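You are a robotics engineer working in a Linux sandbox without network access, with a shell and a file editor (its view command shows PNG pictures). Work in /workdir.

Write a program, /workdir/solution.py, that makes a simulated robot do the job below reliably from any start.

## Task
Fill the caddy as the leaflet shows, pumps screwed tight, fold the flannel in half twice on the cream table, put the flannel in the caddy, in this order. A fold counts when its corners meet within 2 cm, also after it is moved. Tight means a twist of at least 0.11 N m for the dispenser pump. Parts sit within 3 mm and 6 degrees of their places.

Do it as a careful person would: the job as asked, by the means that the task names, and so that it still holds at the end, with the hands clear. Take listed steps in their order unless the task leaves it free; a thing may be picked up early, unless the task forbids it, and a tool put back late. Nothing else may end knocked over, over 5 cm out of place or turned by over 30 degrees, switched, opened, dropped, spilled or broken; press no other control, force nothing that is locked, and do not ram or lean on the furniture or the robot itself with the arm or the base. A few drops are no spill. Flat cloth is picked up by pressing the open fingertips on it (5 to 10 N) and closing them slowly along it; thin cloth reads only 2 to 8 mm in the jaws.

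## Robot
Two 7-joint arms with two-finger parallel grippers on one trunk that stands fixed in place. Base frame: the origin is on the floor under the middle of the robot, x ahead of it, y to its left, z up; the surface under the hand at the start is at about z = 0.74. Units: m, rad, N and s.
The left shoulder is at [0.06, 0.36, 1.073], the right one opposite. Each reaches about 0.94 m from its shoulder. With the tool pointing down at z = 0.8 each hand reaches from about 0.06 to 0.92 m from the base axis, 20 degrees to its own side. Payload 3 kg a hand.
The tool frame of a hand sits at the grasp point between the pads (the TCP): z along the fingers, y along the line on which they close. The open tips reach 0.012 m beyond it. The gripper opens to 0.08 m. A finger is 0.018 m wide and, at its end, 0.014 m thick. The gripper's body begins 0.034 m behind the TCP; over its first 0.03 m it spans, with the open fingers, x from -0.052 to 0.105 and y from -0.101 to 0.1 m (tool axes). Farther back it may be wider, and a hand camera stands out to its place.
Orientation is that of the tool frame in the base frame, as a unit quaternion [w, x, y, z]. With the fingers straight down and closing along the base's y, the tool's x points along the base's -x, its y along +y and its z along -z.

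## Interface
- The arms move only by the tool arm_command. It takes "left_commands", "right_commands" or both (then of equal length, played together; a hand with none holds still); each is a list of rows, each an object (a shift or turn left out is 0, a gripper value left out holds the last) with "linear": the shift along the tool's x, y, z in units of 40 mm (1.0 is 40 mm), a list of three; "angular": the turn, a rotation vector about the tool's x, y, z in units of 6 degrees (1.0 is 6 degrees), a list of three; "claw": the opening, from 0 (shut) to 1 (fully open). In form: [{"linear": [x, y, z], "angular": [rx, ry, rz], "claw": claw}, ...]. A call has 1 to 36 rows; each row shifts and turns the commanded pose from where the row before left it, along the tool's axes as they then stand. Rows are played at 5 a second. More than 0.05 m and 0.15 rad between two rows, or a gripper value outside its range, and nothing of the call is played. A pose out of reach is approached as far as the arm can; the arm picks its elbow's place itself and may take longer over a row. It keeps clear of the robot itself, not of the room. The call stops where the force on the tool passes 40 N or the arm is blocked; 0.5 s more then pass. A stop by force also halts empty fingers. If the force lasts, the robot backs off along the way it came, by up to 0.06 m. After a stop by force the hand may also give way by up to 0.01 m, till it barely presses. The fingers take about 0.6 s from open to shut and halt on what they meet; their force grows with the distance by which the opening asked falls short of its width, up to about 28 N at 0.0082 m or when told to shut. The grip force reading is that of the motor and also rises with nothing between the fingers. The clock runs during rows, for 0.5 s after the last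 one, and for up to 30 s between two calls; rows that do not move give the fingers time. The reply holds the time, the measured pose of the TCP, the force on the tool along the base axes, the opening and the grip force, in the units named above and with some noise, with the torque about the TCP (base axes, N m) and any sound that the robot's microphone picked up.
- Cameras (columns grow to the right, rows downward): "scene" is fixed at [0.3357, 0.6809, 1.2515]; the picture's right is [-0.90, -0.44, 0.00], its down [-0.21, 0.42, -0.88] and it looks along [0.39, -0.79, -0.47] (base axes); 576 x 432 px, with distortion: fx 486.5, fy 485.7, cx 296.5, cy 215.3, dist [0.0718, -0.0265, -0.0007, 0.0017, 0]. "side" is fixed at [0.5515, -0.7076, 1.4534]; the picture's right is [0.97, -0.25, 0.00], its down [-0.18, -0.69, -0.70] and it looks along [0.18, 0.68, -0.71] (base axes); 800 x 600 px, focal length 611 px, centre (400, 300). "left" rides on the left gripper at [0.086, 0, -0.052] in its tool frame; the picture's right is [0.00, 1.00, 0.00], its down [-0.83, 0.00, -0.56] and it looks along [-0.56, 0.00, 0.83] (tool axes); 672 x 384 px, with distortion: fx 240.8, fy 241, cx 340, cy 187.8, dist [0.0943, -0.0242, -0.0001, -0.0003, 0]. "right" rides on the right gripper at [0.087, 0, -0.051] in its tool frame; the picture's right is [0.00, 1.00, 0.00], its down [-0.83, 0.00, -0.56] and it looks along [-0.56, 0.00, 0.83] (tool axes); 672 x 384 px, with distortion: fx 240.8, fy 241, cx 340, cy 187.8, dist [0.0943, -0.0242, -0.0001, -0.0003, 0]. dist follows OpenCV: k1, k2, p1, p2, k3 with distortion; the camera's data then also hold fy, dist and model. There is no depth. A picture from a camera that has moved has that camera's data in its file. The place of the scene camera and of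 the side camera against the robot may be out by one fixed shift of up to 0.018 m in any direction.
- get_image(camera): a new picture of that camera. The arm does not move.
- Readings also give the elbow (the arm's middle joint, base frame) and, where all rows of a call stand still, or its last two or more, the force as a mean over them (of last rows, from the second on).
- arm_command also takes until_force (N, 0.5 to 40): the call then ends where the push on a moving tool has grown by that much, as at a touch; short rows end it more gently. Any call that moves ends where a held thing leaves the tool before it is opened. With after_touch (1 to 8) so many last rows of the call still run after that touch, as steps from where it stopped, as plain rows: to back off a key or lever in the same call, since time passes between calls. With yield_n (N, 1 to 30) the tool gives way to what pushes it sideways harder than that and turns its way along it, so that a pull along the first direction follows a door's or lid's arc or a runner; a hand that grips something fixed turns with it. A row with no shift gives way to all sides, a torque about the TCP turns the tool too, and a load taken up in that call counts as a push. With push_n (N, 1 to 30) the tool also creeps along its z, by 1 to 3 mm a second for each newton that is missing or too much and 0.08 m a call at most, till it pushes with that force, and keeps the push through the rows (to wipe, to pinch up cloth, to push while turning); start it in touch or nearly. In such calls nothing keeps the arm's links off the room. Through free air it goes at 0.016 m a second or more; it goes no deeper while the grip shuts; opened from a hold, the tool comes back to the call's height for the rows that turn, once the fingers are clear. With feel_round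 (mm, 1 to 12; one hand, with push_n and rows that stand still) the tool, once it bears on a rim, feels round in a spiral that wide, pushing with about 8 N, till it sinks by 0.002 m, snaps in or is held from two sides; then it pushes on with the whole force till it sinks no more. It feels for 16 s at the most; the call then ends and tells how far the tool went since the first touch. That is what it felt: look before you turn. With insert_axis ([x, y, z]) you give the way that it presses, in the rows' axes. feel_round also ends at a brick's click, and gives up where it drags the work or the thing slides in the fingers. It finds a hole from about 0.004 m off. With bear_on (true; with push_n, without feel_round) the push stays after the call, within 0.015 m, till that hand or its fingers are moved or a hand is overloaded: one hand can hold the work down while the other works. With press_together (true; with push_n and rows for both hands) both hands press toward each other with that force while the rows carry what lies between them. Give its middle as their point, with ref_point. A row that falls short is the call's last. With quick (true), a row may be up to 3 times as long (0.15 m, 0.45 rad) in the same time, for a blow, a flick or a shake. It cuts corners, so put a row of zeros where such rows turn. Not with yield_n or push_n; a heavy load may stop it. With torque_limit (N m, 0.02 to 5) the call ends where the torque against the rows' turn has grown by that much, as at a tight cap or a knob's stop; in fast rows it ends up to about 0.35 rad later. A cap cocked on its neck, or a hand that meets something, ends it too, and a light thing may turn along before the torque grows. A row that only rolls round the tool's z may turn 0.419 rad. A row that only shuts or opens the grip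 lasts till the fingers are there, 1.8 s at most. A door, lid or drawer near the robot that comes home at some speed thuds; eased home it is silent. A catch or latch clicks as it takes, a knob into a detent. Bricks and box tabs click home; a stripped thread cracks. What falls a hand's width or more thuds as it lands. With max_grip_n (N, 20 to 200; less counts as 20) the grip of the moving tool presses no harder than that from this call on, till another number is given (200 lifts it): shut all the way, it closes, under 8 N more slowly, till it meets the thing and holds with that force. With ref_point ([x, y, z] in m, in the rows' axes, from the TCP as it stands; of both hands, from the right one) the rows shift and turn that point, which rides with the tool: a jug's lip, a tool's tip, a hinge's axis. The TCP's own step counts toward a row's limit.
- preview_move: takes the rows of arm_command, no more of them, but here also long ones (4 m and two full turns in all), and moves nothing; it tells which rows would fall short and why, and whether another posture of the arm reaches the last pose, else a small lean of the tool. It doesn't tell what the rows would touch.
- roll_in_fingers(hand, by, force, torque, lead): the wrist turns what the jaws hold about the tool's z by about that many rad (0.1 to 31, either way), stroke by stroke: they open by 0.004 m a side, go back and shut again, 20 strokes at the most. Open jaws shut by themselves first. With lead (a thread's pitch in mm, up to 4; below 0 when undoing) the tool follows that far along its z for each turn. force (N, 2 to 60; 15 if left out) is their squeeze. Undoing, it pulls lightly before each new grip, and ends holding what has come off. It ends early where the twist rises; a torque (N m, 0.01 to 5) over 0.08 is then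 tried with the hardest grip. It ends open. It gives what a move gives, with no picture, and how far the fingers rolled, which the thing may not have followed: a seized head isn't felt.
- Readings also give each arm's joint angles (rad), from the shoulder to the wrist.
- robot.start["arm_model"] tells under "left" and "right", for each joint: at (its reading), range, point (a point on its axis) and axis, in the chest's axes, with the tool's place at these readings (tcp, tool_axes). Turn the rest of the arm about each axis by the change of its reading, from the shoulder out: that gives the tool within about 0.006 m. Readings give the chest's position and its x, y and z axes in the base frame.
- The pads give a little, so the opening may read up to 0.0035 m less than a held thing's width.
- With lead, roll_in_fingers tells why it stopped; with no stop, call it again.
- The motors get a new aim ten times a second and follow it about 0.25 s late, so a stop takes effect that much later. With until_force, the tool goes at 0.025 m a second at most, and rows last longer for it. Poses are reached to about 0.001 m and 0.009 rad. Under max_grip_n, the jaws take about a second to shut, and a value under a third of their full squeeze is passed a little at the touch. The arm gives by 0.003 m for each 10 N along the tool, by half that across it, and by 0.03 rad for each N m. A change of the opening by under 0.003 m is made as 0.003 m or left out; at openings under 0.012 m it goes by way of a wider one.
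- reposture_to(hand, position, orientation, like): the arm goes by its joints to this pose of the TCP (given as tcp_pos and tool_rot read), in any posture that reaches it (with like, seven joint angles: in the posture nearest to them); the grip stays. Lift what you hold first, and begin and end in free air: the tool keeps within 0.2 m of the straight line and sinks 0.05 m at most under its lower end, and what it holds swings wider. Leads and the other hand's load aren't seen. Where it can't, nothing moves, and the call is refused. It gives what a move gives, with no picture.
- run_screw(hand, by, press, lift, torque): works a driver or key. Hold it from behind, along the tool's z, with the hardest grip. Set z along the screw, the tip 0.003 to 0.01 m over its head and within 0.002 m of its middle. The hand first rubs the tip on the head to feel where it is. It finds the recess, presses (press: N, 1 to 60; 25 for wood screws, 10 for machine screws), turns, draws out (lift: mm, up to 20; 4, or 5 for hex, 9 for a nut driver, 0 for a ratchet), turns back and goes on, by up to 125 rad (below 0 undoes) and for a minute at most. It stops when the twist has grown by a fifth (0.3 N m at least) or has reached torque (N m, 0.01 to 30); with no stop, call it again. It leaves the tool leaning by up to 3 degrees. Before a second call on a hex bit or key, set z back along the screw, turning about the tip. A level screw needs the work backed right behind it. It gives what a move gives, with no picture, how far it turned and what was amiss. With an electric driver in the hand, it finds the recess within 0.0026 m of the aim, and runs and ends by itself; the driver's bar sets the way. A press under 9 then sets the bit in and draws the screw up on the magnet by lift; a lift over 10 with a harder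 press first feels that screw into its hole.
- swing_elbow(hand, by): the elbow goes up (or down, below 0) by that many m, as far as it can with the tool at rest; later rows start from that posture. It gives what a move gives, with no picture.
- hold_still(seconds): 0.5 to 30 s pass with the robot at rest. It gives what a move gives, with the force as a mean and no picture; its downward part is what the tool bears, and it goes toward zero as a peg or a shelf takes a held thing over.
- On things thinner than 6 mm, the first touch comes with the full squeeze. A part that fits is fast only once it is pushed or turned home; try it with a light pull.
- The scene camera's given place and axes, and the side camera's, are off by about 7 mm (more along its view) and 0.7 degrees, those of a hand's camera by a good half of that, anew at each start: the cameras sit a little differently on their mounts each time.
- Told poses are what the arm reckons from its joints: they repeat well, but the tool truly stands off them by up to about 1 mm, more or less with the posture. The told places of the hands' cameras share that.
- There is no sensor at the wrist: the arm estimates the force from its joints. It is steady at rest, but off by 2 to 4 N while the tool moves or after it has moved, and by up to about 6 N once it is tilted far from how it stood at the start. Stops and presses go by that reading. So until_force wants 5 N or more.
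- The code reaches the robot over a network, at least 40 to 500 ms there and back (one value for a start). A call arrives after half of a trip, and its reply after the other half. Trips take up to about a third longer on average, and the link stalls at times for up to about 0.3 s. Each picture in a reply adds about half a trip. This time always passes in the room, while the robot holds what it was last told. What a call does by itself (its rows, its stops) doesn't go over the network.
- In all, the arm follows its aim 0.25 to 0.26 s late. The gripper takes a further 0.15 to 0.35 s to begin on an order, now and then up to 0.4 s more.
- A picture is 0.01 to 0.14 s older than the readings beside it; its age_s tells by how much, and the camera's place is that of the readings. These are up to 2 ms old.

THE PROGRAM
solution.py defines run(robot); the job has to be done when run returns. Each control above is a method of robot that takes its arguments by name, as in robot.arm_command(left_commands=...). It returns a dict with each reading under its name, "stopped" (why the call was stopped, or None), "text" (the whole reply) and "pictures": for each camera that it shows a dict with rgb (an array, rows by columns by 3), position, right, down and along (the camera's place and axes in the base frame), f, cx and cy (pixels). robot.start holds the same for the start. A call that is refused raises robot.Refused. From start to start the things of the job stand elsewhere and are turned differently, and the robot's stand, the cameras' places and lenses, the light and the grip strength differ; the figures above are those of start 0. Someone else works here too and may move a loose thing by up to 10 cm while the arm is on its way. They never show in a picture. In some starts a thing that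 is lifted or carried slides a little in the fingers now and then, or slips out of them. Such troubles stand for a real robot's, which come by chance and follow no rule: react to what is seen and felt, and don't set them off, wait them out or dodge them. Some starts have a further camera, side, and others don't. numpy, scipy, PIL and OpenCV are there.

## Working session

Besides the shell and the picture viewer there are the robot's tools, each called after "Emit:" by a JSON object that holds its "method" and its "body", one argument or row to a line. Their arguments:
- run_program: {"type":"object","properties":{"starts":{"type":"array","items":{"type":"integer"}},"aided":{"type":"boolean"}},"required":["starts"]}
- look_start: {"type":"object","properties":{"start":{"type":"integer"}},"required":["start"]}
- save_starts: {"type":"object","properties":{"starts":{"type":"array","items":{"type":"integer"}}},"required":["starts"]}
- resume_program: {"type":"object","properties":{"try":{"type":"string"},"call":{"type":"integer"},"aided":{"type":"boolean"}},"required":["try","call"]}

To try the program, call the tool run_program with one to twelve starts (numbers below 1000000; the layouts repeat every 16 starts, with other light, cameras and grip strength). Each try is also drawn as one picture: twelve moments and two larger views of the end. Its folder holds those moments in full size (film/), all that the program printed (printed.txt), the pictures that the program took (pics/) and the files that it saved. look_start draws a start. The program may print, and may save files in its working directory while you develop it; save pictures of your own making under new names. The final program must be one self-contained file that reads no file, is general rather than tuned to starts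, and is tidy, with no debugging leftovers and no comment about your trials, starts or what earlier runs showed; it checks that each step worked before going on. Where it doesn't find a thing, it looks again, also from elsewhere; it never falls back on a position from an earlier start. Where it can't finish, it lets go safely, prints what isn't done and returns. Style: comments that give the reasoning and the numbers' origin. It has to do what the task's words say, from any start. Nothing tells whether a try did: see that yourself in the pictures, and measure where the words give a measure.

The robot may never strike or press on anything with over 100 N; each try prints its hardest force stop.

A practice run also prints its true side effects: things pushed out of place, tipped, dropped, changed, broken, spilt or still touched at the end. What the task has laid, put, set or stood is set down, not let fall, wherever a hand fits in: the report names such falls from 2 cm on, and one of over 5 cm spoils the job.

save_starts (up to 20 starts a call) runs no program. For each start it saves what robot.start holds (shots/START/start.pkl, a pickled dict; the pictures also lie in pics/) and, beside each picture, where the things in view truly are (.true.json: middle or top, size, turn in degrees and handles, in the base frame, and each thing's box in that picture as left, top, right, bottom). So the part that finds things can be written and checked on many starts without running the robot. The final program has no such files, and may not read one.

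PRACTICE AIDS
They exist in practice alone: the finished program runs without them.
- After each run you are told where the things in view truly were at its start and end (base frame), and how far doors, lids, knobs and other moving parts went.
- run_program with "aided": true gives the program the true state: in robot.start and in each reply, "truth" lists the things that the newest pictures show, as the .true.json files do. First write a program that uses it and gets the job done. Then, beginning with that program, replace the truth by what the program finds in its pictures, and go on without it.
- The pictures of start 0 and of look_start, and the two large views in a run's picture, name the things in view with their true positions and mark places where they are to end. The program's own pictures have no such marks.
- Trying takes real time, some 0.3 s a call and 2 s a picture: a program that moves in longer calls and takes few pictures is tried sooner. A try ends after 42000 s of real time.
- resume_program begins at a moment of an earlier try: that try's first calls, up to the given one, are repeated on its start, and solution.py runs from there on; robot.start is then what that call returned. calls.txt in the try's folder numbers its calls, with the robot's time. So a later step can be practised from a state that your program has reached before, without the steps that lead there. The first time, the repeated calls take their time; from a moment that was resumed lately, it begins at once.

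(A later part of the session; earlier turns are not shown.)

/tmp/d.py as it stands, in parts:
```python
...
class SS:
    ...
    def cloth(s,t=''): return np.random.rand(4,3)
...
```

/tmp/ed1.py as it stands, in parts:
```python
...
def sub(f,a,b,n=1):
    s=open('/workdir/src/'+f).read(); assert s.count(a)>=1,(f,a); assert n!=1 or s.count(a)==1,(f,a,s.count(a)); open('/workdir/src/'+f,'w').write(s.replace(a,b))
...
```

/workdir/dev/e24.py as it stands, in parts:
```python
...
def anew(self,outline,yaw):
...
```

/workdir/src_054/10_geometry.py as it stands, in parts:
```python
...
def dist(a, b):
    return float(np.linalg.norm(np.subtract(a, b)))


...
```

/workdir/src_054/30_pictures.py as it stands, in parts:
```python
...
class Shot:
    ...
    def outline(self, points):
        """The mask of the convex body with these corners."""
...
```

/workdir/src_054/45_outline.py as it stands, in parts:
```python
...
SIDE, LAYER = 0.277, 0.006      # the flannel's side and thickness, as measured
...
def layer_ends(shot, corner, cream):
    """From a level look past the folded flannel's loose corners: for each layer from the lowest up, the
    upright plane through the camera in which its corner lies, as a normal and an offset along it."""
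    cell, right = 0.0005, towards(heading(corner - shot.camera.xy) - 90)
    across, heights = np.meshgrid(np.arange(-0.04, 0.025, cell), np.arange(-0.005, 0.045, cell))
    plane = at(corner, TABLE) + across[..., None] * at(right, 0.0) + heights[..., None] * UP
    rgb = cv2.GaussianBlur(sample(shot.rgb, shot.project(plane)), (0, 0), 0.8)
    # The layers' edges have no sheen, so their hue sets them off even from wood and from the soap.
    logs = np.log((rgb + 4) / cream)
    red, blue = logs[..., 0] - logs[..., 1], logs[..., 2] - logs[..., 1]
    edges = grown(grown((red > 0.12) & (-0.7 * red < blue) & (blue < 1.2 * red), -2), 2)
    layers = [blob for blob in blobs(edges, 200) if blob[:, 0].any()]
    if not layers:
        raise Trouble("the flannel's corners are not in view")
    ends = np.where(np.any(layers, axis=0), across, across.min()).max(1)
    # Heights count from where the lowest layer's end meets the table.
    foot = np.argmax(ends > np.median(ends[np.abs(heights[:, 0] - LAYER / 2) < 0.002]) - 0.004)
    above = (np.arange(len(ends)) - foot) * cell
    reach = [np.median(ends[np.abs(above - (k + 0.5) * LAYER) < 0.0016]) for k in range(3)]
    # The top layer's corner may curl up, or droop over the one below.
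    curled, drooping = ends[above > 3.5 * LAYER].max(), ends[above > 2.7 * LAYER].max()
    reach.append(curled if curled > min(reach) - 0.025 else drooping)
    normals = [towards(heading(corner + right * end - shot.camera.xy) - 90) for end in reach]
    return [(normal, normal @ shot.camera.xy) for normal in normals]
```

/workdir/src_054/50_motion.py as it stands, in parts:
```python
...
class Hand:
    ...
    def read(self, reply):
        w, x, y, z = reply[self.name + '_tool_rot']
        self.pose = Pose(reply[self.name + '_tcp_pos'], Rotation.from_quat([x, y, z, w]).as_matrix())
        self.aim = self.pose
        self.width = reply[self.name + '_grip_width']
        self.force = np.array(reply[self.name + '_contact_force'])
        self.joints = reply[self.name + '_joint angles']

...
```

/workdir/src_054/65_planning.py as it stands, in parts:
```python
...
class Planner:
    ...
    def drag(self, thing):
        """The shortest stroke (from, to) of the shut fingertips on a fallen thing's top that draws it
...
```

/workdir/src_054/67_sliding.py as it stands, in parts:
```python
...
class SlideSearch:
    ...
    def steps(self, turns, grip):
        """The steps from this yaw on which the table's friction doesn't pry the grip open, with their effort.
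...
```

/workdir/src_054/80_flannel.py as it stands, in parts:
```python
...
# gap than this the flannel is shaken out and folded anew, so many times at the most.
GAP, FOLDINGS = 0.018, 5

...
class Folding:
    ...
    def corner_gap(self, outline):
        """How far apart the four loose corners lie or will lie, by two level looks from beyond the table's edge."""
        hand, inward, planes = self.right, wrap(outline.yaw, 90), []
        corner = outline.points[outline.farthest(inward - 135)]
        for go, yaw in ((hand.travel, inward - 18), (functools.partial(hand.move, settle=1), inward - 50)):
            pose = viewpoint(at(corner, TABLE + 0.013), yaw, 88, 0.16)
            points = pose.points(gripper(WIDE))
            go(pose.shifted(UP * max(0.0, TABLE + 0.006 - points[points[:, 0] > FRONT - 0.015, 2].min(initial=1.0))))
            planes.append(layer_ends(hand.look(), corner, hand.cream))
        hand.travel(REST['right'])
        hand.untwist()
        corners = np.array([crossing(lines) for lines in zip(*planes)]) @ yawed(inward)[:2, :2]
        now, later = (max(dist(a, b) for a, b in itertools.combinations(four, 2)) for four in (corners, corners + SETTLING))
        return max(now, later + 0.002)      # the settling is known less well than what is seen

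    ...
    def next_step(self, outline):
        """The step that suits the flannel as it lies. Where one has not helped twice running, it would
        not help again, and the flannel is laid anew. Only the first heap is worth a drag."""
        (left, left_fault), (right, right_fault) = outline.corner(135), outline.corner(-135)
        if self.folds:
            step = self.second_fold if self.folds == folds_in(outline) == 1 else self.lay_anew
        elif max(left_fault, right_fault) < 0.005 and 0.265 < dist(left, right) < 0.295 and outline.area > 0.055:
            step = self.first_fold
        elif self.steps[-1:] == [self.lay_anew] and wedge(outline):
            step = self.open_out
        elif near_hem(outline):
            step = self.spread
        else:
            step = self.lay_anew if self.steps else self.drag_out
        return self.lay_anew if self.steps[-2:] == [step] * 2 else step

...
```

```bash
cd /workdir; cat > /tmp/ed9.py <<'E'
exec(open('/tmp/ed1.py').read())
E
cat /tmp/ed1.py | head -20; sed -n 1,40p src/00_head.py; cat src/70_filling.py
```

```text
import re
def sub(f,a,b,n=1):
    s=open('/workdir/src/'+f).read(); assert s.count(a)>=1,(f,a); assert n!=1 or s.count(a)==1,(f,a,s.count(a)); open('/workdir/src/'+f,'w').write(s.replace(a,b))
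def cut(f,a,b,new):
    s=open('/workdir/src/'+f).read(); i=s.index(a); j=s.index(b,i) if b else len(s); open('/workdir/src/'+f,'w').write(s[:i]+new+s[j:])
"""Fill the basin caddy as its leaflet shows, fold the flannel twice and lay it in the tray."""
import collections
import contextlib
import functools
import heapq
import itertools
import math

import cv2
import numpy as np
from scipy.optimize import least_squares
from scipy.spatial.transform import Rotation


class Trouble(Exception):
    """A step can't be completed."""


def retried(step, recover, tries):
    """Run a step; after a trouble, recover and run it again."""
    for attempt in range(tries):
        try:
            if attempt:
                recover()
            return step()
        except Trouble as trouble:
            if attempt == tries - 1:
                raise
            print('Trying again:', trouble)


# ---------------------------------------------------------------------------------------------
# Filling the caddy
# ---------------------------------------------------------------------------------------------
LEAD = 0.003                                      # the thread's pitch
THREAD = (LOOSE - TIGHT) / LEAD * 2 * math.pi     # rad: three whole turns, so the spout ends as it began
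TWIST = 0.16                                      # N m: well over the 0.11 asked for; 0.2 may turn the whole caddy
PAST_SPOUT = 0.07                                 # an opening that clears the spout, whichever way it points
# Where a part lands on a rim, it is tried again so far beside (in the hand's axes).
PROBES = np.array([(0, 0), (0, 0), (2, 0), (-2, 0), (0, 2), (0, -2), (3.5, 0), (-3.5, 0)]) / 1000

Load = collections.namedtuple('Load', 'thing held width origin')


def misfit(thing, place):
    """How far a thing is from a place: (m, degrees)."""
    return (dist(thing.middle, place.points(thing.body.middle)),
            min(thing.pose.angle_to(pose) for pose in alike(thing.body, place)))


class Filling:
    """The leaflet's steps, done by the right hand."""

    def __init__(self, arms, scene):
        self.arms, self.scene, self.hand = arms, scene, scene.hand
        self.planner = Planner(scene)
        self.carried = None       # the Load in the hand
        self.doubts = set()       # things to be located again after a trouble
        self.pockets = {scene.soap: 0.0, scene.wash: -POCKET_Y, scene.lotion: POCKET_Y}

    def pocket(self, part):
        return self.scene.caddy.pose @ Pose.standing(POCKET_X, self.pockets[part], 0.0, FLOOR)

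    def neck(self, bottle, height):
        """A pump's place on a bottle. The leaflet has the spouts toward the caddy's front."""
        return Pose(bottle.pose.points(UP * height), self.scene.caddy.pose.R)

    def check(self, *things):
        """One look: these things must be where they were thought to be, and no other one gone."""
        scene, shot = self.scene, self.hand.look()
        before = [thing.pose for thing in things]
        gone = [thing for thing, pose in zip(things, before)
                if not scene.confirm(thing, [shot]) or misfit(thing, pose)[0] > 0.008]
        for thing, pose in zip(things, before) if gone else ():
            thing.pose = pose
        gone += [thing for thing in scene.missing(shot) if not self.carried or thing is not self.carried.thing]
        if gone:
            self.doubts.update(gone)
            raise Trouble(f'the {gone[0].body.name} is not where it was')
        return shot

    def descend(self, pose, force):
        """Go down slowly, stopping at a touch. One stop may be the force estimate's own noise."""
        for _ in range(2):
            if self.hand.move(pose, speed=0.025, settle=1, until_force=force):
                return True
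            if self.hand.pose.p[2] - pose.p[2] < 0.008:
                break
        return False

    def grasp(self, thing, held, opening, width):
        """Close the fingers on a thing so that it has the pose `held` in the hand."""
        hand = self.hand
        hand.travel((thing.pose @ held.inverse()).shifted(UP * HOVER), opening)
        self.check(thing)
        self.doubts.add(thing)
        pose = thing.pose @ held.inverse()
        if not self.descend(pose, 8):
            self.doubts.update(self.scene.loose())
            raise Trouble(f'the hand met something on its way to the {thing.body.name}')
        hand.grip(0.0)
        if abs(hand.width - width) > 0.0045:
            hand.grip(opening)
            raise Trouble(f'the fingers missed the {thing.body.name}')
        # The pads centre the thing and square it; the hand's own small miss stays in the other two axes.
        return held.shifted(hand.pose.local(pose.p) * [1, 0, 1])

    def follow(self, arrived=True):
        """After a move with something in the hand: is it still there, and where is it now?"""
        thing = self.carried.thing
        thing.pose = self.hand.pose @ self.carried.held
        if self.hand.width < self.carried.width - 0.007 or 'left the tool' in (self.arms.stopped or ''):
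            self.release(resting(thing.body, thing.pose.R, thing.middle[:2], TABLE))
            self.doubts.update(self.scene.loose())
            raise Trouble(f'the {thing.body.name} slipped out of the fingers')
        self.arms.insist(arrived)

    def refit_in_hand(self, shot, any_way):
        """Follow a slide in the fingers. One picture can't well tell sinking from other shifts, so
        only sinking is looked for unless `any_way`; under 2.5 mm is within the fit's own error."""
        thing, held = self.carried[:2]
        fits = []
        for frame, ways, bonus in [(None, (2,), 0.2)] + [(self.hand.pose, IN_JAWS, 0.0)] * any_way:
            for sunk in (0.0, 0.006, 0.012):
                pose, share = align(thing.body, thing.pose.shifted(-UP * sunk), [shot], self.scene.known(thing),
                                    frame, ways, reaches=(10, 6, 4, 2.5))
                fits += [(share + bonus - 5 * sunk, pose)] * (share > 0.45)
        pose = max(fits, key=lambda fit: fit[0], default=(0, thing.pose))[1]
        if np.abs(pose.points(thing.body.corners) - thing.pose.points(thing.body.corners)).max() > 0.0025:
            seen = self.hand.pose.inverse() @ pose
            self.carried = self.carried._replace(held=seen.shifted([0.0, held.p[1] - seen.p[1], 0.0]))
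            self.follow()

    def move_to(self, thing, plan, place, bases, depth):
        """Carry a thing to place(), which depends on the things `bases`, and lower it `depth` into there."""
        hand = self.hand
        variant = place().inverse() @ plan.goal
        self.carried = Load(thing, self.grasp(thing, plan.held, plan.opening, plan.width), plan.width, thing.pose)

        def hand_pose(above):
            return (place() @ variant @ self.carried.held.inverse()).shifted(UP * above)

        route = self.planner.carry(thing, self.carried.held, hand.pose, hand_pose(depth + 0.014))
        self.follow(hand.move(route[0], speed=0.08))
        self.follow(hand.move(*route[1:], speed=0.14, turn=6, settle=2))
        for count, probe in enumerate(PROBES):
            self.refit_in_hand(self.check(*bases), any_way=count > 0)
            aside = at(towards(hand.pose.yaw) * probe[0] + towards(hand.pose.yaw + 90) * probe[1], 0.0)
            self.follow(hand.move(hand_pose(depth + 0.01).shifted(aside), speed=0.04, turn=3, settle=1))
            self.descend(hand_pose(-0.005).shifted(aside), 6)
            self.follow()
            if hand.pose.p[2] - hand_pose(0.0).p[2] < 0.009:
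                return
            self.follow(hand.move(hand_pose(depth + 0.014), speed=0.06, settle=2))
        raise Trouble(f'the {thing.body.name} does not go into its place')

    def release(self, pose):
        """Let go of the load, which is taken to stand at this pose."""
        self.hand.grip(self.carried.width + 0.01)
        self.carried.thing.pose, self.carried = pose, None

    def set_back(self):
        """Stand what is in the hand, if anything, where it came from."""
        if self.carried:
            thing, held, _, origin = self.carried
            pose = origin @ held.inverse()
            try:
                self.hand.move(*self.planner.carry(thing, held, self.hand.pose, pose.shifted(UP * 0.012)), speed=0.08)
                self.descend(pose.shifted(-UP * 0.004), 6)
            finally:
                self.release(origin)

    def recover(self):
        self.set_back()
        for thing in sorted(self.doubts, key=self.scene.things.index):
            self.scene.relocate(thing)
            self.doubts.remove(thing)

    def slide(self, grip, poses):
        """Slide the caddy over the table by one of its walls. Tells whether it was then seen at the end."""
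        scene, hand = self.scene, self.hand
        self.grasp(scene.caddy, grip.inverse(), WALL_OPENING, 0.007)
        hand.move(*[(pose @ grip).raised_to(hand.pose.p[2]) for pose in poses], speed=0.07, turn=3, settle=1)
        reached = hand.pose @ grip.inverse()
        scene.shift_caddy(Pose.standing(*reached.xy, reached.yaw))
        hand.grip(WALL_OPENING)
        self.recover()
        return dist(scene.caddy.pose.p, poses[-1].p) < 0.008 and scene.caddy.pose.angle_to(poses[-1]) < 4

    def slide_till(self, works, penalty):
        """Slide the caddy to one of the best places by `penalty` at which works() holds, if there is one."""
        scene, start = self.scene, self.scene.caddy.pose
        for legs in itertools.islice(SlideSearch(scene).routes(penalty), 12):
            scene.shift_caddy(legs[-1][1][-1])
            good = works()
            scene.shift_caddy(start)
            if good:
                all(self.slide(*leg) for leg in legs)
                return True
        return False

    def bring_within_reach(self, part, works):
        """Slide the caddy to where works() holds and this part's pocket is in upright reach; if it
        can be, the pockets that take pumps too. Tells whether there was such a place."""
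        def beyond(pose):
            return np.array([max(dist(pose.points([POCKET_X, y, 0.0])[:2], self.hand.shoulder[:2]) - UPRIGHT_REACH, 0.0)
                             for y in (self.pockets[part], -POCKET_Y, POCKET_Y)])

        def penalty(pose):
            over = beyond(pose)
            return over @ [20, 3, 3] + NEW_GRIP * over.any() if over[0] < 0.6 * now else math.inf

        now = beyond(self.scene.caddy.pose)[0]
        return now > 0 and self.slide_till(works, penalty)

    def slide_clear_of(self, thing):
        """Slide the caddy away from a thing that lies beside it, till that can be taken or drawn. Beside the
        bottles the hand needs 0.1 m. Tells whether there was such a place."""
        caddy, points = self.scene.caddy, thing.pose.points(thing.body.skin)

        def penalty(pose):
            gap = Thing(CADDY, pose).gap(points)
            return 10 * max(0.1 - gap, 0.0) if gap > now + 0.015 else math.inf

        now = caddy.gap(points)
        return not caddy.under(thing.middle) and self.slide_till(
            lambda: self.planner.set_aside(thing) or self.planner.drag(thing), penalty)

    def drag(self, thing):
        """Draw a fallen thing out from where the fingers can't get round it. Tells whether there was a way."""
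        stroke = self.planner.drag(thing)
        if stroke:
            self.hand.travel(stroke[0].shifted(UP * HOVER), 0.0)
            self.check(thing)
            self.doubts.update((self.scene.caddy, thing))
            self.descend(stroke[0].shifted(-UP * 0.008), 6)
            self.hand.move(stroke[1].raised_to(self.hand.pose.p[2]), speed=0.04, push_n=7)
            self.recover()
        return stroke is not None

    def set_aside(self, thing):
        """Move a loose part to a free spot, where it can be taken from any side, or at least toward that."""
        plan = self.planner.set_aside(thing)
        if plan:
            self.move_to(thing, plan, lambda: plan.goal, [], 0.0)
            self.release(plan.goal)
            self.recover()
        return plan is not None or not thing.upright and (self.drag(thing) or self.slide_clear_of(thing))

    def plan(self, thing, place, part):
        """A way to bring a thing to place(), which is over the pocket of `part`, with the fingers
        nearly upright; for that the caddy is brought nearer. Failing that the fingers lean more, or
        the thing itself or its neighbours are set aside. A pump taken so is gripped anew on its bottle."""
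        def upright():
            return thing.upright and self.planner.transfer(thing, alike(thing.body, place()), 20 * (thing.body is not PUMP))

        def leaning():
            if thing.body is PUMP:
                return self.planner.transfer(thing, [place().turned(yaw) for yaw in range(0, 360, 30)], 60)
            return self.planner.transfer(thing, alike(thing.body, place()), 40)

        movable = sorted((other for other in self.scene.loose() if other in self.pockets or not other.upright),
                         key=lambda other: dist(other.middle, thing.middle))
        for _ in range(8):
            plan = upright()
            if not plan and (self.bring_within_reach(part, upright) or self.bring_within_reach(part, leaning)):
                continue
            plan = plan or leaning()
            if plan:
                return plan
            moved = next(filter(self.set_aside, movable), None)
            if moved is None:
                break
            movable = [other for other in movable if other is not moved or not other.upright]
        self.doubts.update(self.scene.loose())
        raise Trouble(f'the {thing.body.name} cannot be taken where it is')

    def look_over(self, thing, place, *bases):
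        """Lift the hand off a thing, and tell how far that is from place()."""
        self.hand.travel(self.hand.overhead(self.hand.pose))
        self.check(*bases, thing)
        return misfit(thing, place())

    def put_in(self, part):
        def place():
            return self.pocket(part)

        for _ in range(3):
            if not part.upright:
                self.set_aside(part)
        off, turned = misfit(part, place())
        if off > 0.004 or turned > 8:
            self.move_to(part, self.plan(part, place, part), place, [self.scene.caddy], RIM - FLOOR)
            self.release(place())
            off, turned = self.look_over(part, place, self.scene.caddy)
        # The pocket's play is within the 3 mm and 6 degrees allowed; the rest is the look's own error.
        if off > 0.004 or turned > 8:
            raise Trouble(f'the {part.body.name} does not sit in its pocket')
        self.scene.load.append(part)
        self.doubts.clear()

    def screw(self, by, **options):
        """Roll the pump so far (rad), or till it is tight or off; one call lasts a minute at most.
        Returns how far that was, and whether the twist ended it."""
        rolled = 0.0
        for _ in range(3):
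            reply = self.arms.call('roll_in_fingers', hand=self.hand.name, by=math.copysign(abs(by) - rolled, by),
                                   force=15, lead=math.copysign(LEAD * 1000, by), **options)
            rolled += abs(reply['fingers rolled'])
            if self.arms.stopped or rolled > abs(by) - 0.5:
                break
        self.hand.grip(PAST_SPOUT)
        return rolled, 'twist' in (reply.get('stopped') or '')

    def straddle(self, pump, bottle):
        """Bring the open fingers round the collar of a pump that is on its bottle, square on the neck.
        It isn't lifted again, since its thread may have caught; the first strokes centre it."""
        def pose(above):
            height = np.clip(bottle.pose.local(pump.pose.p)[2], TIGHT, LOOSE) + PUMP.grips[0] + above
            outward = self.hand.outward(bottle.middle)
            return Pose(bottle.pose.points(UP * height), tool(outward + wrap(pump.pose.yaw + 90 - outward, 180)))

        for _ in range(3):
            if not self.hand.reaches(pose(HOVER)):
                self.bring_within_reach(bottle, lambda: True)
        self.hand.travel(pose(HOVER), PAST_SPOUT)
        self.check(self.scene.caddy, bottle)
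        if not self.descend(pose(0.0), 8):
            self.doubts.update((self.scene.caddy, pump))
            raise Trouble('the hand met something on its way to the pump')

    def seen_down(self, pump, bottle):
        """Lift the hand and look whether the pump has run down its thread; None if that can't be told."""
        self.hand.travel(self.hand.overhead(self.hand.pose))
        shot = retried(lambda: self.check(self.scene.caddy, bottle), self.recover, 2)
        starts = [self.neck(bottle, height).turned(yaw) for height in (TIGHT, LOOSE) for yaw in range(0, 360, 30)]
        if not self.scene.best_fit(pump, starts, [shot], [ON_THREAD]):
            return None
        return bottle.pose.local(pump.pose.p)[2] < (TIGHT + LOOSE) / 2

    def fit_pump(self, bottle):
        scene, hand = self.scene, self.hand
        pump = min((pump for pump in scene.pumps if pump not in scene.load),
                   key=lambda pump: (pump.pose.R[2, 2] < 0.9, dist(pump.middle, bottle.middle)))

        def place():
            return self.neck(bottle, LOOSE)

        if misfit(pump, place())[0] > 0.02:
            self.move_to(pump, self.plan(pump, place, bottle), place, [scene.caddy, bottle], TUBE)
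            # The wrist rolls about its own axis, so it must stand square on the neck.
            if dist(hand.pose.p, place().points(UP * PUMP.grips[0])) > 0.0025 or tilt_of(hand.pose) > 2:
                self.release(Pose(place().p, pump.pose.R))
        if not self.carried:
            self.straddle(pump, bottle)
        self.carried = None
        rolled, tight = self.screw(THREAD + 9, torque=TWIST)
        pump.pose = self.neck(bottle, TIGHT if tight else LOOSE)
        down = self.seen_down(pump, bottle)
        if not tight:
            raise Trouble('the pump did not come tight')
        if not (down or rolled > THREAD - 3):
            self.straddle(pump, bottle)
            self.screw(-THREAD)
            pump.pose = place()
            raise Trouble('the pump stuck on its thread')
        scene.load.append(pump)
        self.doubts.clear()

    def park(self, pockets, most_y, weight):
        """Slide the caddy till these pockets lie to the right of most_y, unless it stands well enough.
        If it can be, it stays well within the 5 cm and 30 degrees allowed, with its tray in upright reach."""
        home = self.scene.home

        def penalty(pose):
            intrusion = max(pose.points([POCKET_X, y, 0.0])[1] for y in pockets) - most_y
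            beyond = dist(pose.points([TRAY_X, 0.0, 0.0])[:2], self.hand.shoulder[:2]) - UPRIGHT_REACH
            off, turned = dist(pose.p, home.p), pose.angle_to(home)
            return (np.maximum([intrusion, beyond, off - 0.03], 0.0) @ [weight, 12, 10]
                    + 3 * off + turned / 150 + (off > 0.04 or turned > 18))

        for _ in range(4):
            if all(self.slide(*leg) for leg in next(SlideSearch(self.scene).routes(penalty))):
                break

    def make_room(self):
        """The flannel's right corners come to y = 0. The hand there needs 0.13 m beside them, a bottle 0.035 m."""
        self.park((-POCKET_Y, POCKET_Y), -0.165, 300)

    def put_back(self):
        """The folded flannel is taken farther left, and only the near bottle can be in the way of that."""
        self.park((-POCKET_Y,), -0.11, 15)
        caddy, home = self.scene.caddy.pose, self.scene.home
        if dist(caddy.p, home.p) > 0.048 or caddy.angle_to(home) > 28:
            print('The caddy could not be slid all the way back.')
```

```bash
cd /workdir; python3 - <<'E'
exec(open('/tmp/ed1.py').read())
sub('45_outline.py',"""    ends = np.where(np.any(layers, axis=0), across, across.min()).max(1)
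""","""    ends = np.where(np.any(layers, axis=0), across, across.min()).max(1)
    # A cleft that is lower than a layer is only the gap between two of them.
    ends = grey_closing(ends, round(LAYER / cell) + 1)
""")
sub('00_head.py',"from scipy.optimize","from scipy.ndimage import grey_closing\nfrom scipy.optimize")
sub('80_flannel.py',"GAP, FOLDINGS = 0.018, 5","GAP, FOLDINGS = 0.019, 5")
sub('80_flannel.py',"later + 0.002)      #","later + 0.001)      #")
sub('80_flannel.py',"""        not help again, and the flannel is laid anew. Only the first heap is worth a drag.\"\"\"
""","""        not help again, and the flannel is laid anew. Only the first heap is worth a drag. The first fold
        follows a spreading only: then the hem lies near, and the fingers take it without a slant that
        would twist the cloth.\"\"\"
""")
sub('80_flannel.py',"""        elif max(left_fault, right_fault) < 0.005 and 0.265 < dist(left, right) < 0.295 and outline.area > 0.055:
""","""        elif (self.steps[-1:] == [self.spread] and max(left_fault, right_fault) < 0.005
              and 0.265 < dist(left, right) < 0.295 and outline.area > 0.055):
""")
E
sed -n '/def carry/,/^    def /p' src/65_planning.py; grep -n "FRONT\b" src/20_things.py src/10_geometry.py | head; sed -n 88,130p runs/054_start1034/calls.txt | tr '\n' ';'; cat runs/054_start1034/printed.txt; ls dev/e*.py
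```

```text
    def carry(self, thing, held, start, end):
        """The lowest route from one pose of the hand to another on which it and its load pass freely."""
        points = np.vstack([gripper(0.05), held.points(thing.body.skin)])
        for z in np.arange(max(start.p[2], end.p[2]), TABLE + 0.3, 0.008):
            route = [start.raised_to(z)] + self.hand.route(start.raised_to(z), end.raised_to(z))
            if all(self.scene.room(pose.points(points), thing) > 0.008 for pose in along(route[0], route)):
                return route + [end]
        raise Trouble(f'there is no way for the {thing.body.name}')

    def set_aside(self, thing):
88 182.2 s arm_command;89 182.4 s get_image;90 185.5 s arm_command;91 185.8 s get_image;92 193.4 s arm_command;93 193.7 s get_image;94 196.8 s arm_command;95 197.0 s get_image;96 206.3 s arm_command;97 206.6 s get_image;98 210.1 s arm_command;99 211.9 s arm_command;100 213.6 s arm_command;101 215.1 s arm_command;102 216.2 s arm_command;103 218.8 s arm_command;104 219.0 s get_image;105 222.1 s arm_command;106 222.3 s get_image;107 226.4 s arm_command;108 226.6 s get_image;109 229.7 s arm_command;110 229.9 s get_image;111 232.8 s arm_command;112 233.0 s get_image;113 236.0 s arm_command;114 236.3 s get_image;115 239.9 s arm_command;116 240.2 s get_image;117 243.2 s arm_command;118 243.4 s get_image;119 247.3 s arm_command;120 247.6 s get_image;121 250.7 s arm_command;122 250.9 s get_image;123 253.8 s arm_command;124 254.0 s get_image;125 257.1 s arm_command;126 257.4 s get_image;127 261.0 s arm_command;128 261.2 s get_image;129 264.3 s arm_command;130 264.5 s get_image;Trying again: the hand lotion slipped out of the fingers
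Trying again: the hand lotion slipped out of the fingers
Trying again: the hand lotion was not found
Trying again: the hand lotion was not found
Trying again: the hand lotion was not found
Trying again: the hand lotion was not found
Stopped: the hand lotion was not found. Not done: put the hand lotion in its pocket; screw a pump onto the hand lotion; screw a pump onto the hand wash; make room beside the caddy; fold the flannel twice; slide the caddy back; lay the flannel in the caddy; see it lie neatly there
dev/e1.py
dev/e10.py
dev/e11.py
dev/e12.py
dev/e13.py
dev/e14.py
dev/e15.py
dev/e16.py
dev/e17.py
dev/e17a.py
dev/e18.py
dev/e19.py
dev/e2.py
dev/e20.py
dev/e21.py
dev/e22.py
dev/e23.py
dev/e24.py
dev/e25.py
dev/e26.py
dev/e27.py
dev/e28.py
dev/e29.py
dev/e3.py
dev/e4.py
dev/e5.py
dev/e6.py
dev/e7.py
dev/e8.py
dev/e9.py
```

```bash
cd /workdir; for f in dev/e24.py dev/e25.py dev/e26.py dev/e28.py dev/e29.py; do echo "== $f"; cat $f; done; cat src/85_stowing.py
```

```text
== dev/e24.py
# ---- level views and unfolding from a resumed state (before the last move of the second fold)
def gaps(c): return np.round(sorted(np.linalg.norm((c[i]-c[j])[:2])*1000 for i in range(4) for j in range(i))).astype(int).tolist()
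def resumed(robot,src):
    globals()['S']=Spy(robot); st=dict(robot.start); st.setdefault('arm_model',pickle.load(open('/workdir/shots/4/start.pkl','rb'))['arm_model']); st.setdefault('chest position',[0,0,1.073]); S.start=st
    A=Arms(S); M=pickle.load(open('/workdir/runs/%s/mounts.pkl'%src,'rb'))
    for h in A.hands: h.mount=M[h.name]
    pickle.dump(M,open('mounts.pkl','wb'))
    return A
def J(tag): log(tag,S.last['left_joint angles'],S.last['right_joint angles'])
def anew(self,outline,yaw):
    hand=self.left
    if self.folds == 2:
        _, tip, pose = min(self.tip_grips(outline, 0.04), key=lambda grip: grip[1].sum())
        self.nip(tip, pose, [0.019, 0.016, 0.013])
    else:
        _, tip, pose = min(self.tip_grips(outline, 0.023), key=lambda grip: grip[1][1])
        self.nip(tip, pose, [0.0015])
    self.folds, self.last_y = 0, LINE+0.05
    y0=heading(-hand.pose.R[:, 0]); log('pinch yaw',y0,heading(outline.middle-tip),hand.width)
    lifted = hand.leaning(at(hand.pose.xy, 1.0), y0)
    way=[hand.leaning(p,yaw+d) for *p,d in ([0.62,0.42,1.16,0],[0.5,0.42,1.14,0],[0.5,0.42,0.92,0],[0.62,0.42,0.8,0],[0.76,0.36,0.775,-30],[0.78,0.22,0.765,-60],[0.7,0.02,0.765,-90])]
    self.carry([{hand: pose} for pose in [lifted, *hand.route(lifted, way[0]),way[1]]], speed=0.15, settle=2)
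    self.carry([{hand: pose} for pose in way[2:]], speed=0.15)
    self.open_up(0.06)
def run(robot):
    A=resumed(robot,'035_start20'); F=Folding(A,Scene(A.right)); F.folds=2; F.last_y=0.07; hand=A.left
    try:
        inward=heading(-hand.pose.R[:,0])-90; ahead,back=towards(inward+90),-towards(inward); right=np.array([0.5945,0.0075])
        hand.move(jaw(right+back*0.044+ahead*0.058,0.785,inward,-1),speed=0.06,settle=1); F.let_go({hand: inward + 180}, 0.055, 0.7); hand.move(hand.pose.shifted(at(-back * 0.02, 0.05)), speed=0.08)
        o=F.overview(); J('over'); S.cloth('fold'); inward=wrap(o.yaw,90); corner=o.points[o.farthest(inward-135)]; log('CORNER a',corner.round(4).tolist(),round(inward,1))
        p=viewpoint(at(corner,TABLE+0.015),inward-32,90,0.15)
        hand.travel(REST['left']); j=A.right.joints
        A.right.travel(p); J('right low'); S.tag='a_r'; A.right.look(); A.right.move(A.right.overhead(A.right.pose)); A.right.reposture(REST['right'],j); J('back')
        o=F.overview(); J('over'); S.cloth('fold')
        for i,yaw in enumerate((90,0,45,110,90,0)):
            anew(F,o,yaw); S.tag='laid%d'%i; o=F.overview(); S.cloth('laid'); F.steps=[0]; log('NEXT',F.next_step(o).__name__)
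    except Exception as e: log(traceback.format_exc()); print('EXC',str(e)[:80])
== dev/e25.py
# ---- level views and unfolding from a resumed state (before the last move of the second fold)
def gaps(c): return np.round(sorted(np.linalg.norm((c[i]-c[j])[:2])*1000 for i in range(4) for j in range(i))).astype(int).tolist()
def resumed(robot,src):
    globals()['S']=Spy(robot); st=dict(robot.start); st.setdefault('arm_model',pickle.load(open('/workdir/shots/4/start.pkl','rb'))['arm_model']); st.setdefault('chest position',[0,0,1.073]); S.start=st
    A=Arms(S); M=pickle.load(open('/workdir/runs/%s/mounts.pkl'%src,'rb'))
    for h in A.hands: h.mount=M[h.name]
    pickle.dump(M,open('mounts.pkl','wb'))
    return A
def J(tag): log(tag,S.last['left_joint angles'],S.last['right_joint angles'])
def run(robot):
    A=resumed(robot,'035_start20'); F=Folding(A,Scene(A.right)); F.folds=2; F.last_y=0.07; hand=A.left
    try:
        inward=heading(-hand.pose.R[:,0])-90; ahead,back=towards(inward+90),-towards(inward); right=np.array([0.5945,0.0075])
        hand.move(jaw(right+back*0.044+ahead*0.058,0.785,inward,-1),speed=0.06,settle=1); F.let_go({hand: inward + 180}, 0.055, 0.7); hand.move(hand.pose.shifted(at(-back * 0.02, 0.05)), speed=0.08)
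        o=F.overview(); J('over'); S.cloth('fold'); inward=wrap(o.yaw,90); corner=o.points[o.farthest(inward-135)]; log('CORNER a',corner.round(4).tolist(),round(inward,1))
        for i in range(7):
            st=F.next_step(o); F.steps.append(st); log('STEP',st.__name__)
            try: st(o)
            except Trouble as e: log('TROUBLE',e); F.put_down()
            J('after'); S.tag='laid%d'%i; o=F.overview(); S.cloth('laid'); fo=folds_in(o); F.folds = fo if fo is not None and fo <= F.folds else 0
    except Exception as e: log(traceback.format_exc()); print('EXC',str(e)[:80])
== dev/e26.py
# ---- cloth trials: fold, level view, unfold on purpose, fold again
def gaps(c): return np.round(sorted(np.linalg.norm((c[i]-c[j])[:2])*1000 for i in range(4) for j in range(i))).astype(int).tolist()
def run(robot):
    globals()['S']=Spy(robot); A=Arms(S); sc=Scene(A.right); F=Folding(A,sc); t0=time.time(); out=[]
    try:
        F.keep_clear(F.overview()); sc.calibrate(); sc.calibrate_by_caddy(A.left); pickle.dump({h.name:h.mount for h in A.hands},open('mounts.pkl','wb')); sc.heaps=[]
        ns=F.next_step; nip=F.nip; cg=F.corner_gap
        def next_step(o):
            if len(F.steps)>11: raise RuntimeError('enough')
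            r=ns(o); S.cloth('fold1' if F.folds==1 else 'step'); log('STEP',r.__name__,S.n); return r
        def nip2(p,h): nip(p,h); log('NIP %.4f'%(A.left.pose.p[2]-p.p[2]-0.012),A.left.width)
        def rec(): log('RECOVER'); F.put_down()
        def gap(o):
            inward=wrap(o.yaw,90); log('CORNER n%d'%S.n,o.points[o.farthest(inward-135)].round(4).tolist(),round(inward,1)); g=gaps(S.cloth('fold'))[-1]
            e=cg(o); S.cloth('after'); out.append((g,round(e*1000)))
            if len(out)==1: log('UNFOLDED')
            return 0.03 if len(out)==1 else 0.0
        F.next_step=next_step; F.nip=nip2; F.corner_gap=gap
        retried(F.fold,rec,4)
    except Exception as e: log(traceback.format_exc()); print('EXC',str(e)[:80])
    print(out,[s.__name__[:4] for s in F.steps],round(time.time()-t0))
== dev/e28.py
# ---- ease experiment
def vary(n):
    k=(n//16)%12
    globals().update(SLACK=0.012, EASE=(0.012,0.016)[k%2], EH=[(0.0025,0.004),(0.0025,0.006),(0.004,0.004)][(k//2)%3])
    log('VARY',EASE,EH); print(EASE,EH)
def ease(self,point,inward):
    hand=self.left; h,step=EH
    def stance(width):
        lean=math.degrees(math.asin(step/(width+FINGER))); cos,sin=towards(lean)
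        return jaw(point+towards(inward)*(0.008+cos*width/2-TIP*sin),TABLE+h+sin*width/2+TIP*cos,inward,-1,lean)
    widths=np.arange(0.016,0.016+EASE+0.001,0.004); path=[stance(w) for w in widths]
    self.arms.insist(hand.move(path[0].shifted(UP*0.05),path[0].shifted(UP*0.018),opening=widths[0],settle=1))
    self.arms.insist(hand.move(path[0],speed=0.04,settle=1,pressing=True)); log('  ease force',hand.force,hand.width)
    self.arms.play({hand:[path[0].shifted(UP*0.0002)]+path[1:]+path[-1:]},[*widths[1:],None,None],pressing=True); log('  ease force',hand.force,hand.width)
    hand.move(hand.aim.shifted(UP*0.03),speed=0.06)
Folding.ease=ease
== dev/e29.py
# ---- shift experiment
def vary(n):
    k=(n//16)%3
    a=[(0.002,0.008,4.0),(0.002,0.008,6.5),(0.008,0.012,6.0)][k]
    globals().update(SLACK=a[0],SHIFT=a[1],SKEW=a[2]); log('VARY',a); print(a)
_run0=_run
def _run(robot):
    if start_number()!=580: return _run0(robot)
    A=Arms(robot); sc=Scene(A.right); F=Folding(A,sc)
    o=F.overview(); F.drag_out(o); F.overview(); F.overview(); F.overview()
    for hand,other,views in ((A.left,A.right,[(y,t) for y in (30,0,-45,-90) for t in (10,25,45)]),(A.right,A.left,[(y,t) for y in (0,45,90) for t in (25,45)])):
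        other.travel(REST[other.name])
        for yaw,tilt in views:
            p=viewpoint(at([0.72,0.14],TABLE),yaw,tilt,0.36)
            if hand.reaches(p):
                try: hand.travel(p); S.tag='%s_%d_%d'%(hand.name,yaw,tilt); hand.look()
                except Trouble as e: log(e)
# ---------------------------------------------------------------------------------------------
# Laying the folded flannel in the tray. A pinch from above would shift its four layers against each
# other. So it is slid part way over the table's edge and clamped by its faces, near the loose corners.
# ---------------------------------------------------------------------------------------------
BRINK = FRONT - 0.004   # the x to which the fingertips go
OVERHANG = 0.034        # so much of the flannel is between the fingers then
CARRY_AT = 0.05         # the grip's distance from the loose corners
CARRY_Y = 0.05          # where along the table's edge that is done: both arms reach it, clear of the caddy
HALF = 0.071            # half the folded flannel's side
LOOSE_GRIP, LET_GO = 0.028, 0.036     # openings: the four layers are 0.024 thick


def clamping(xy, z, inward, lean):
    """The right hand's pose for the flannel's edge, given by the point between its fingertips."""
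    pose = jaw(xy, z, inward, -1, lean)
    return pose.shifted(-pose.R[:, 2] * TIP)


def near_edge(outline, inward):
    """The point of the folded flannel's near edge by which it is carried."""
    corner = outline.points[outline.farthest(inward - 135)]
    return outline.edge_point(corner, towards(inward + 90), CARRY_AT, -towards(inward))


class Stowing:
    """The left hand slides the flannel and the right one carries it."""

    def __init__(self, folding):
        self.folding, self.arms, self.scene = folding, folding.arms, folding.scene
        self.left, self.right = self.arms.hands

    def slide_to_brink(self, outline):
        """Fingertips that sink 7 mm into the stack press with some 4 N, and it follows them as a whole."""
        hand, inward = self.left, wrap(outline.yaw, 90)
        press = Pose([0.08, HALF - CARRY_AT, TABLE + TIP + 0.015], tool(-90))
        start = Pose.standing(*near_edge(outline, inward), inward, 0.0) @ press
        end = press.shifted([BRINK - OVERHANG, CARRY_Y, 0.0])
        self.folding.check_room(hand, start, 0.04)
        hand.travel(start.shifted(UP * 0.025), 0.04)
        self.arms.insist(hand.move(start, speed=0.04, settle=2, pressing=True)
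                         and hand.move(end, speed=0.05, turn=2, settle=1, pressing=True))
        hand.move(end.shifted(UP * 0.03), speed=0.1)
        hand.travel(REST['left'])

    def clamp(self, lean):
        """Come in level round the overhang, close loosely on it, and tip up to `lean` before shutting.
        Till then the layers are free to slide, and they slide back alike when let go at that lean."""
        hand = self.right
        hand.travel(jaw([BRINK - OVERHANG, CARRY_Y], TABLE + 0.12, 0, -1))
        x, y = near_edge(Outline(hand.look(), 4 * LAYER), 0)
        if abs(BRINK - x - OVERHANG) > 0.008 or abs(y - CARRY_Y) > 0.03:
            raise Trouble("the flannel does not jut out over the table's edge as it should")
        clear = [jaw([0.48, y], 0.86, 0, -1, 10), jaw([0.47, y], 0.75, 0, -1, 90)]
        # The overhang droops, so the lower finger comes in 4 cm under the table's top and scoops it up.
        scoop = [clamping([BRINK, y], z, 0, 90) for z in np.linspace(TABLE - 0.002, TABLE + 0.012, 6)]
        arrived = (hand.move(*clear) and hand.move(scoop[0], speed=0.1, settle=1)
                   and self.arms.play({hand: scoop[1:]}, np.linspace(WIDE, LOOSE_GRIP, 6)[1:])
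                   and hand.move(clamping([BRINK + 0.003, y], TABLE + 0.016, 0, lean), turn=6))
        if arrived:
            hand.grip(0.0)
        if not arrived or hand.width < 4 * HELD:
            self.back_off()
            hand.move(clear[0])
            raise Trouble("the flannel's edge could not be taken")
        self.folding.holders = [hand]

    def carry(self, poses, **options):
        self.folding.carry([{self.right: pose} for pose in poses], 4, **options)

    def back_off(self):
        """Open a little and draw the fingers lengthwise off the edge, which then falls flat."""
        hand, self.folding.holders = self.right, []
        hand.grip(LET_GO)
        hand.move(hand.pose.shifted(hand.pose.R[:, 2] * -0.05), speed=0.05)

    def laying(self, middle, inward, lean):
        """Poses that touch the hanging flannel down on its far side and draw it back till it lies flat
        round `middle`. On the way it settles 8 mm to the right. They lean more where they must to reach."""
        edge = middle - towards(inward) * HALF - towards(inward + 90) * (HALF - CARRY_AT - 0.008)
        return [next(filter(self.right.reaches, (clamping(edge + towards(inward) * ahead, TABLE + FLOOR + above, inward, more)
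                                                 for more in range(lean, 50, 2))), None)
                for ahead, above in ((0.135, 0.2), (0.135, 0.14), (0.13, 0.112), (0.062, 0.068), (0.036, 0.032))]

    def way_into_tray(self):
        """The lean, and the laying, that keep the hand off the pumps and their holder. The tray has 2 cm
        to spare on each side; half of that may be used. Under 20 degrees the lowest layer is held ever shorter."""
        caddy, ways = self.scene.caddy.pose, []
        for lean, x, y, turn in itertools.product(range(20, -1, -4), (0, -0.008), (0, 0.008), (0, -6, 6)):
            way = self.laying(caddy.points([TRAY_X + x, y, 0.0])[:2], caddy.yaw + 90 + turn, lean)
            if all(way):
                poses = [*along(way[0], way[1:] + [way[-1].shifted(way[-1].R[:, 2] * -0.05)])]
                room = min(self.scene.room(pose.points(gripper(LET_GO))) for pose in poses)
                ways.append((3000 * max(0.008 - room, 0) - lean + 200 * (y - x) + abs(turn) / 3, room, lean, way))
        _, room, lean, way = min(ways, key=lambda way: way[0], default=(0, 0, 0, None))
        if room <= 0:
            raise Trouble('the hand has no room over the tray')
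        return lean, way

    def stow(self):
        hand, outline = self.right, self.folding.fold()
        self.scene.relocate(self.scene.caddy)
        if self.scene.caddy.under(at(outline.middle, TABLE)):     # an interrupted attempt has left it there
            return
        self.slide_to_brink(outline)
        lean, way = self.way_into_tray()
        self.clamp(lean)
        # The hand follows the flannel's far side as it lifts, so that this isn't dragged over the edge.
        self.carry([jaw([x, hand.pose.p[1]], z, 0, -1, lean * share)
                    for x, z, share in ((0.565, 0.8, 0.8), (0.61, 0.87, 0.3), (0.63, 0.93, 0.0))], speed=0.1)
        # At 1.04 m its lower edge passes over the pumps.
        over = hand.leaning(at(way[0].xy, 1.04), heading(-way[0].R[:, 0]))
        self.carry([hand.pose.raised_to(1.04), over, *way[:2]], speed=0.15, settle=2)
        self.carry(way[2:], speed=0.07, settle=1)
        self.back_off()

    def check_in_tray(self):
        caddy = self.scene.caddy.pose
        outline = Outline(self.scene.view(caddy.points([TRAY_X, 0.0, 0.0])[:2], 0), FLOOR + 4 * LAYER)
        if dist(outline.middle, caddy.points([TRAY_X, 0.0, 0.0])[:2]) > 0.035 or outline.sides[1] > 0.19:
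            raise Trouble('the flannel does not lie neatly in the tray')
```

```bash
cd /workdir; cat src/[0-9]*.py dev/spy.py dev/e26.py > solution.py; cat >> solution.py <<'E'
    raise RuntimeError('practice harness only, not the job')
E
python3 -c "import ast;ast.parse(open('/workdir/solution.py').read())"; tail -4 solution.py
```

```text
        retried(F.fold,rec,4)
    except Exception as e: log(traceback.format_exc()); print('EXC',str(e)[:80])
    print(out,[s.__name__[:4] for s in F.steps],round(time.time()-t0))
    raise RuntimeError('practice harness only, not the job')
```

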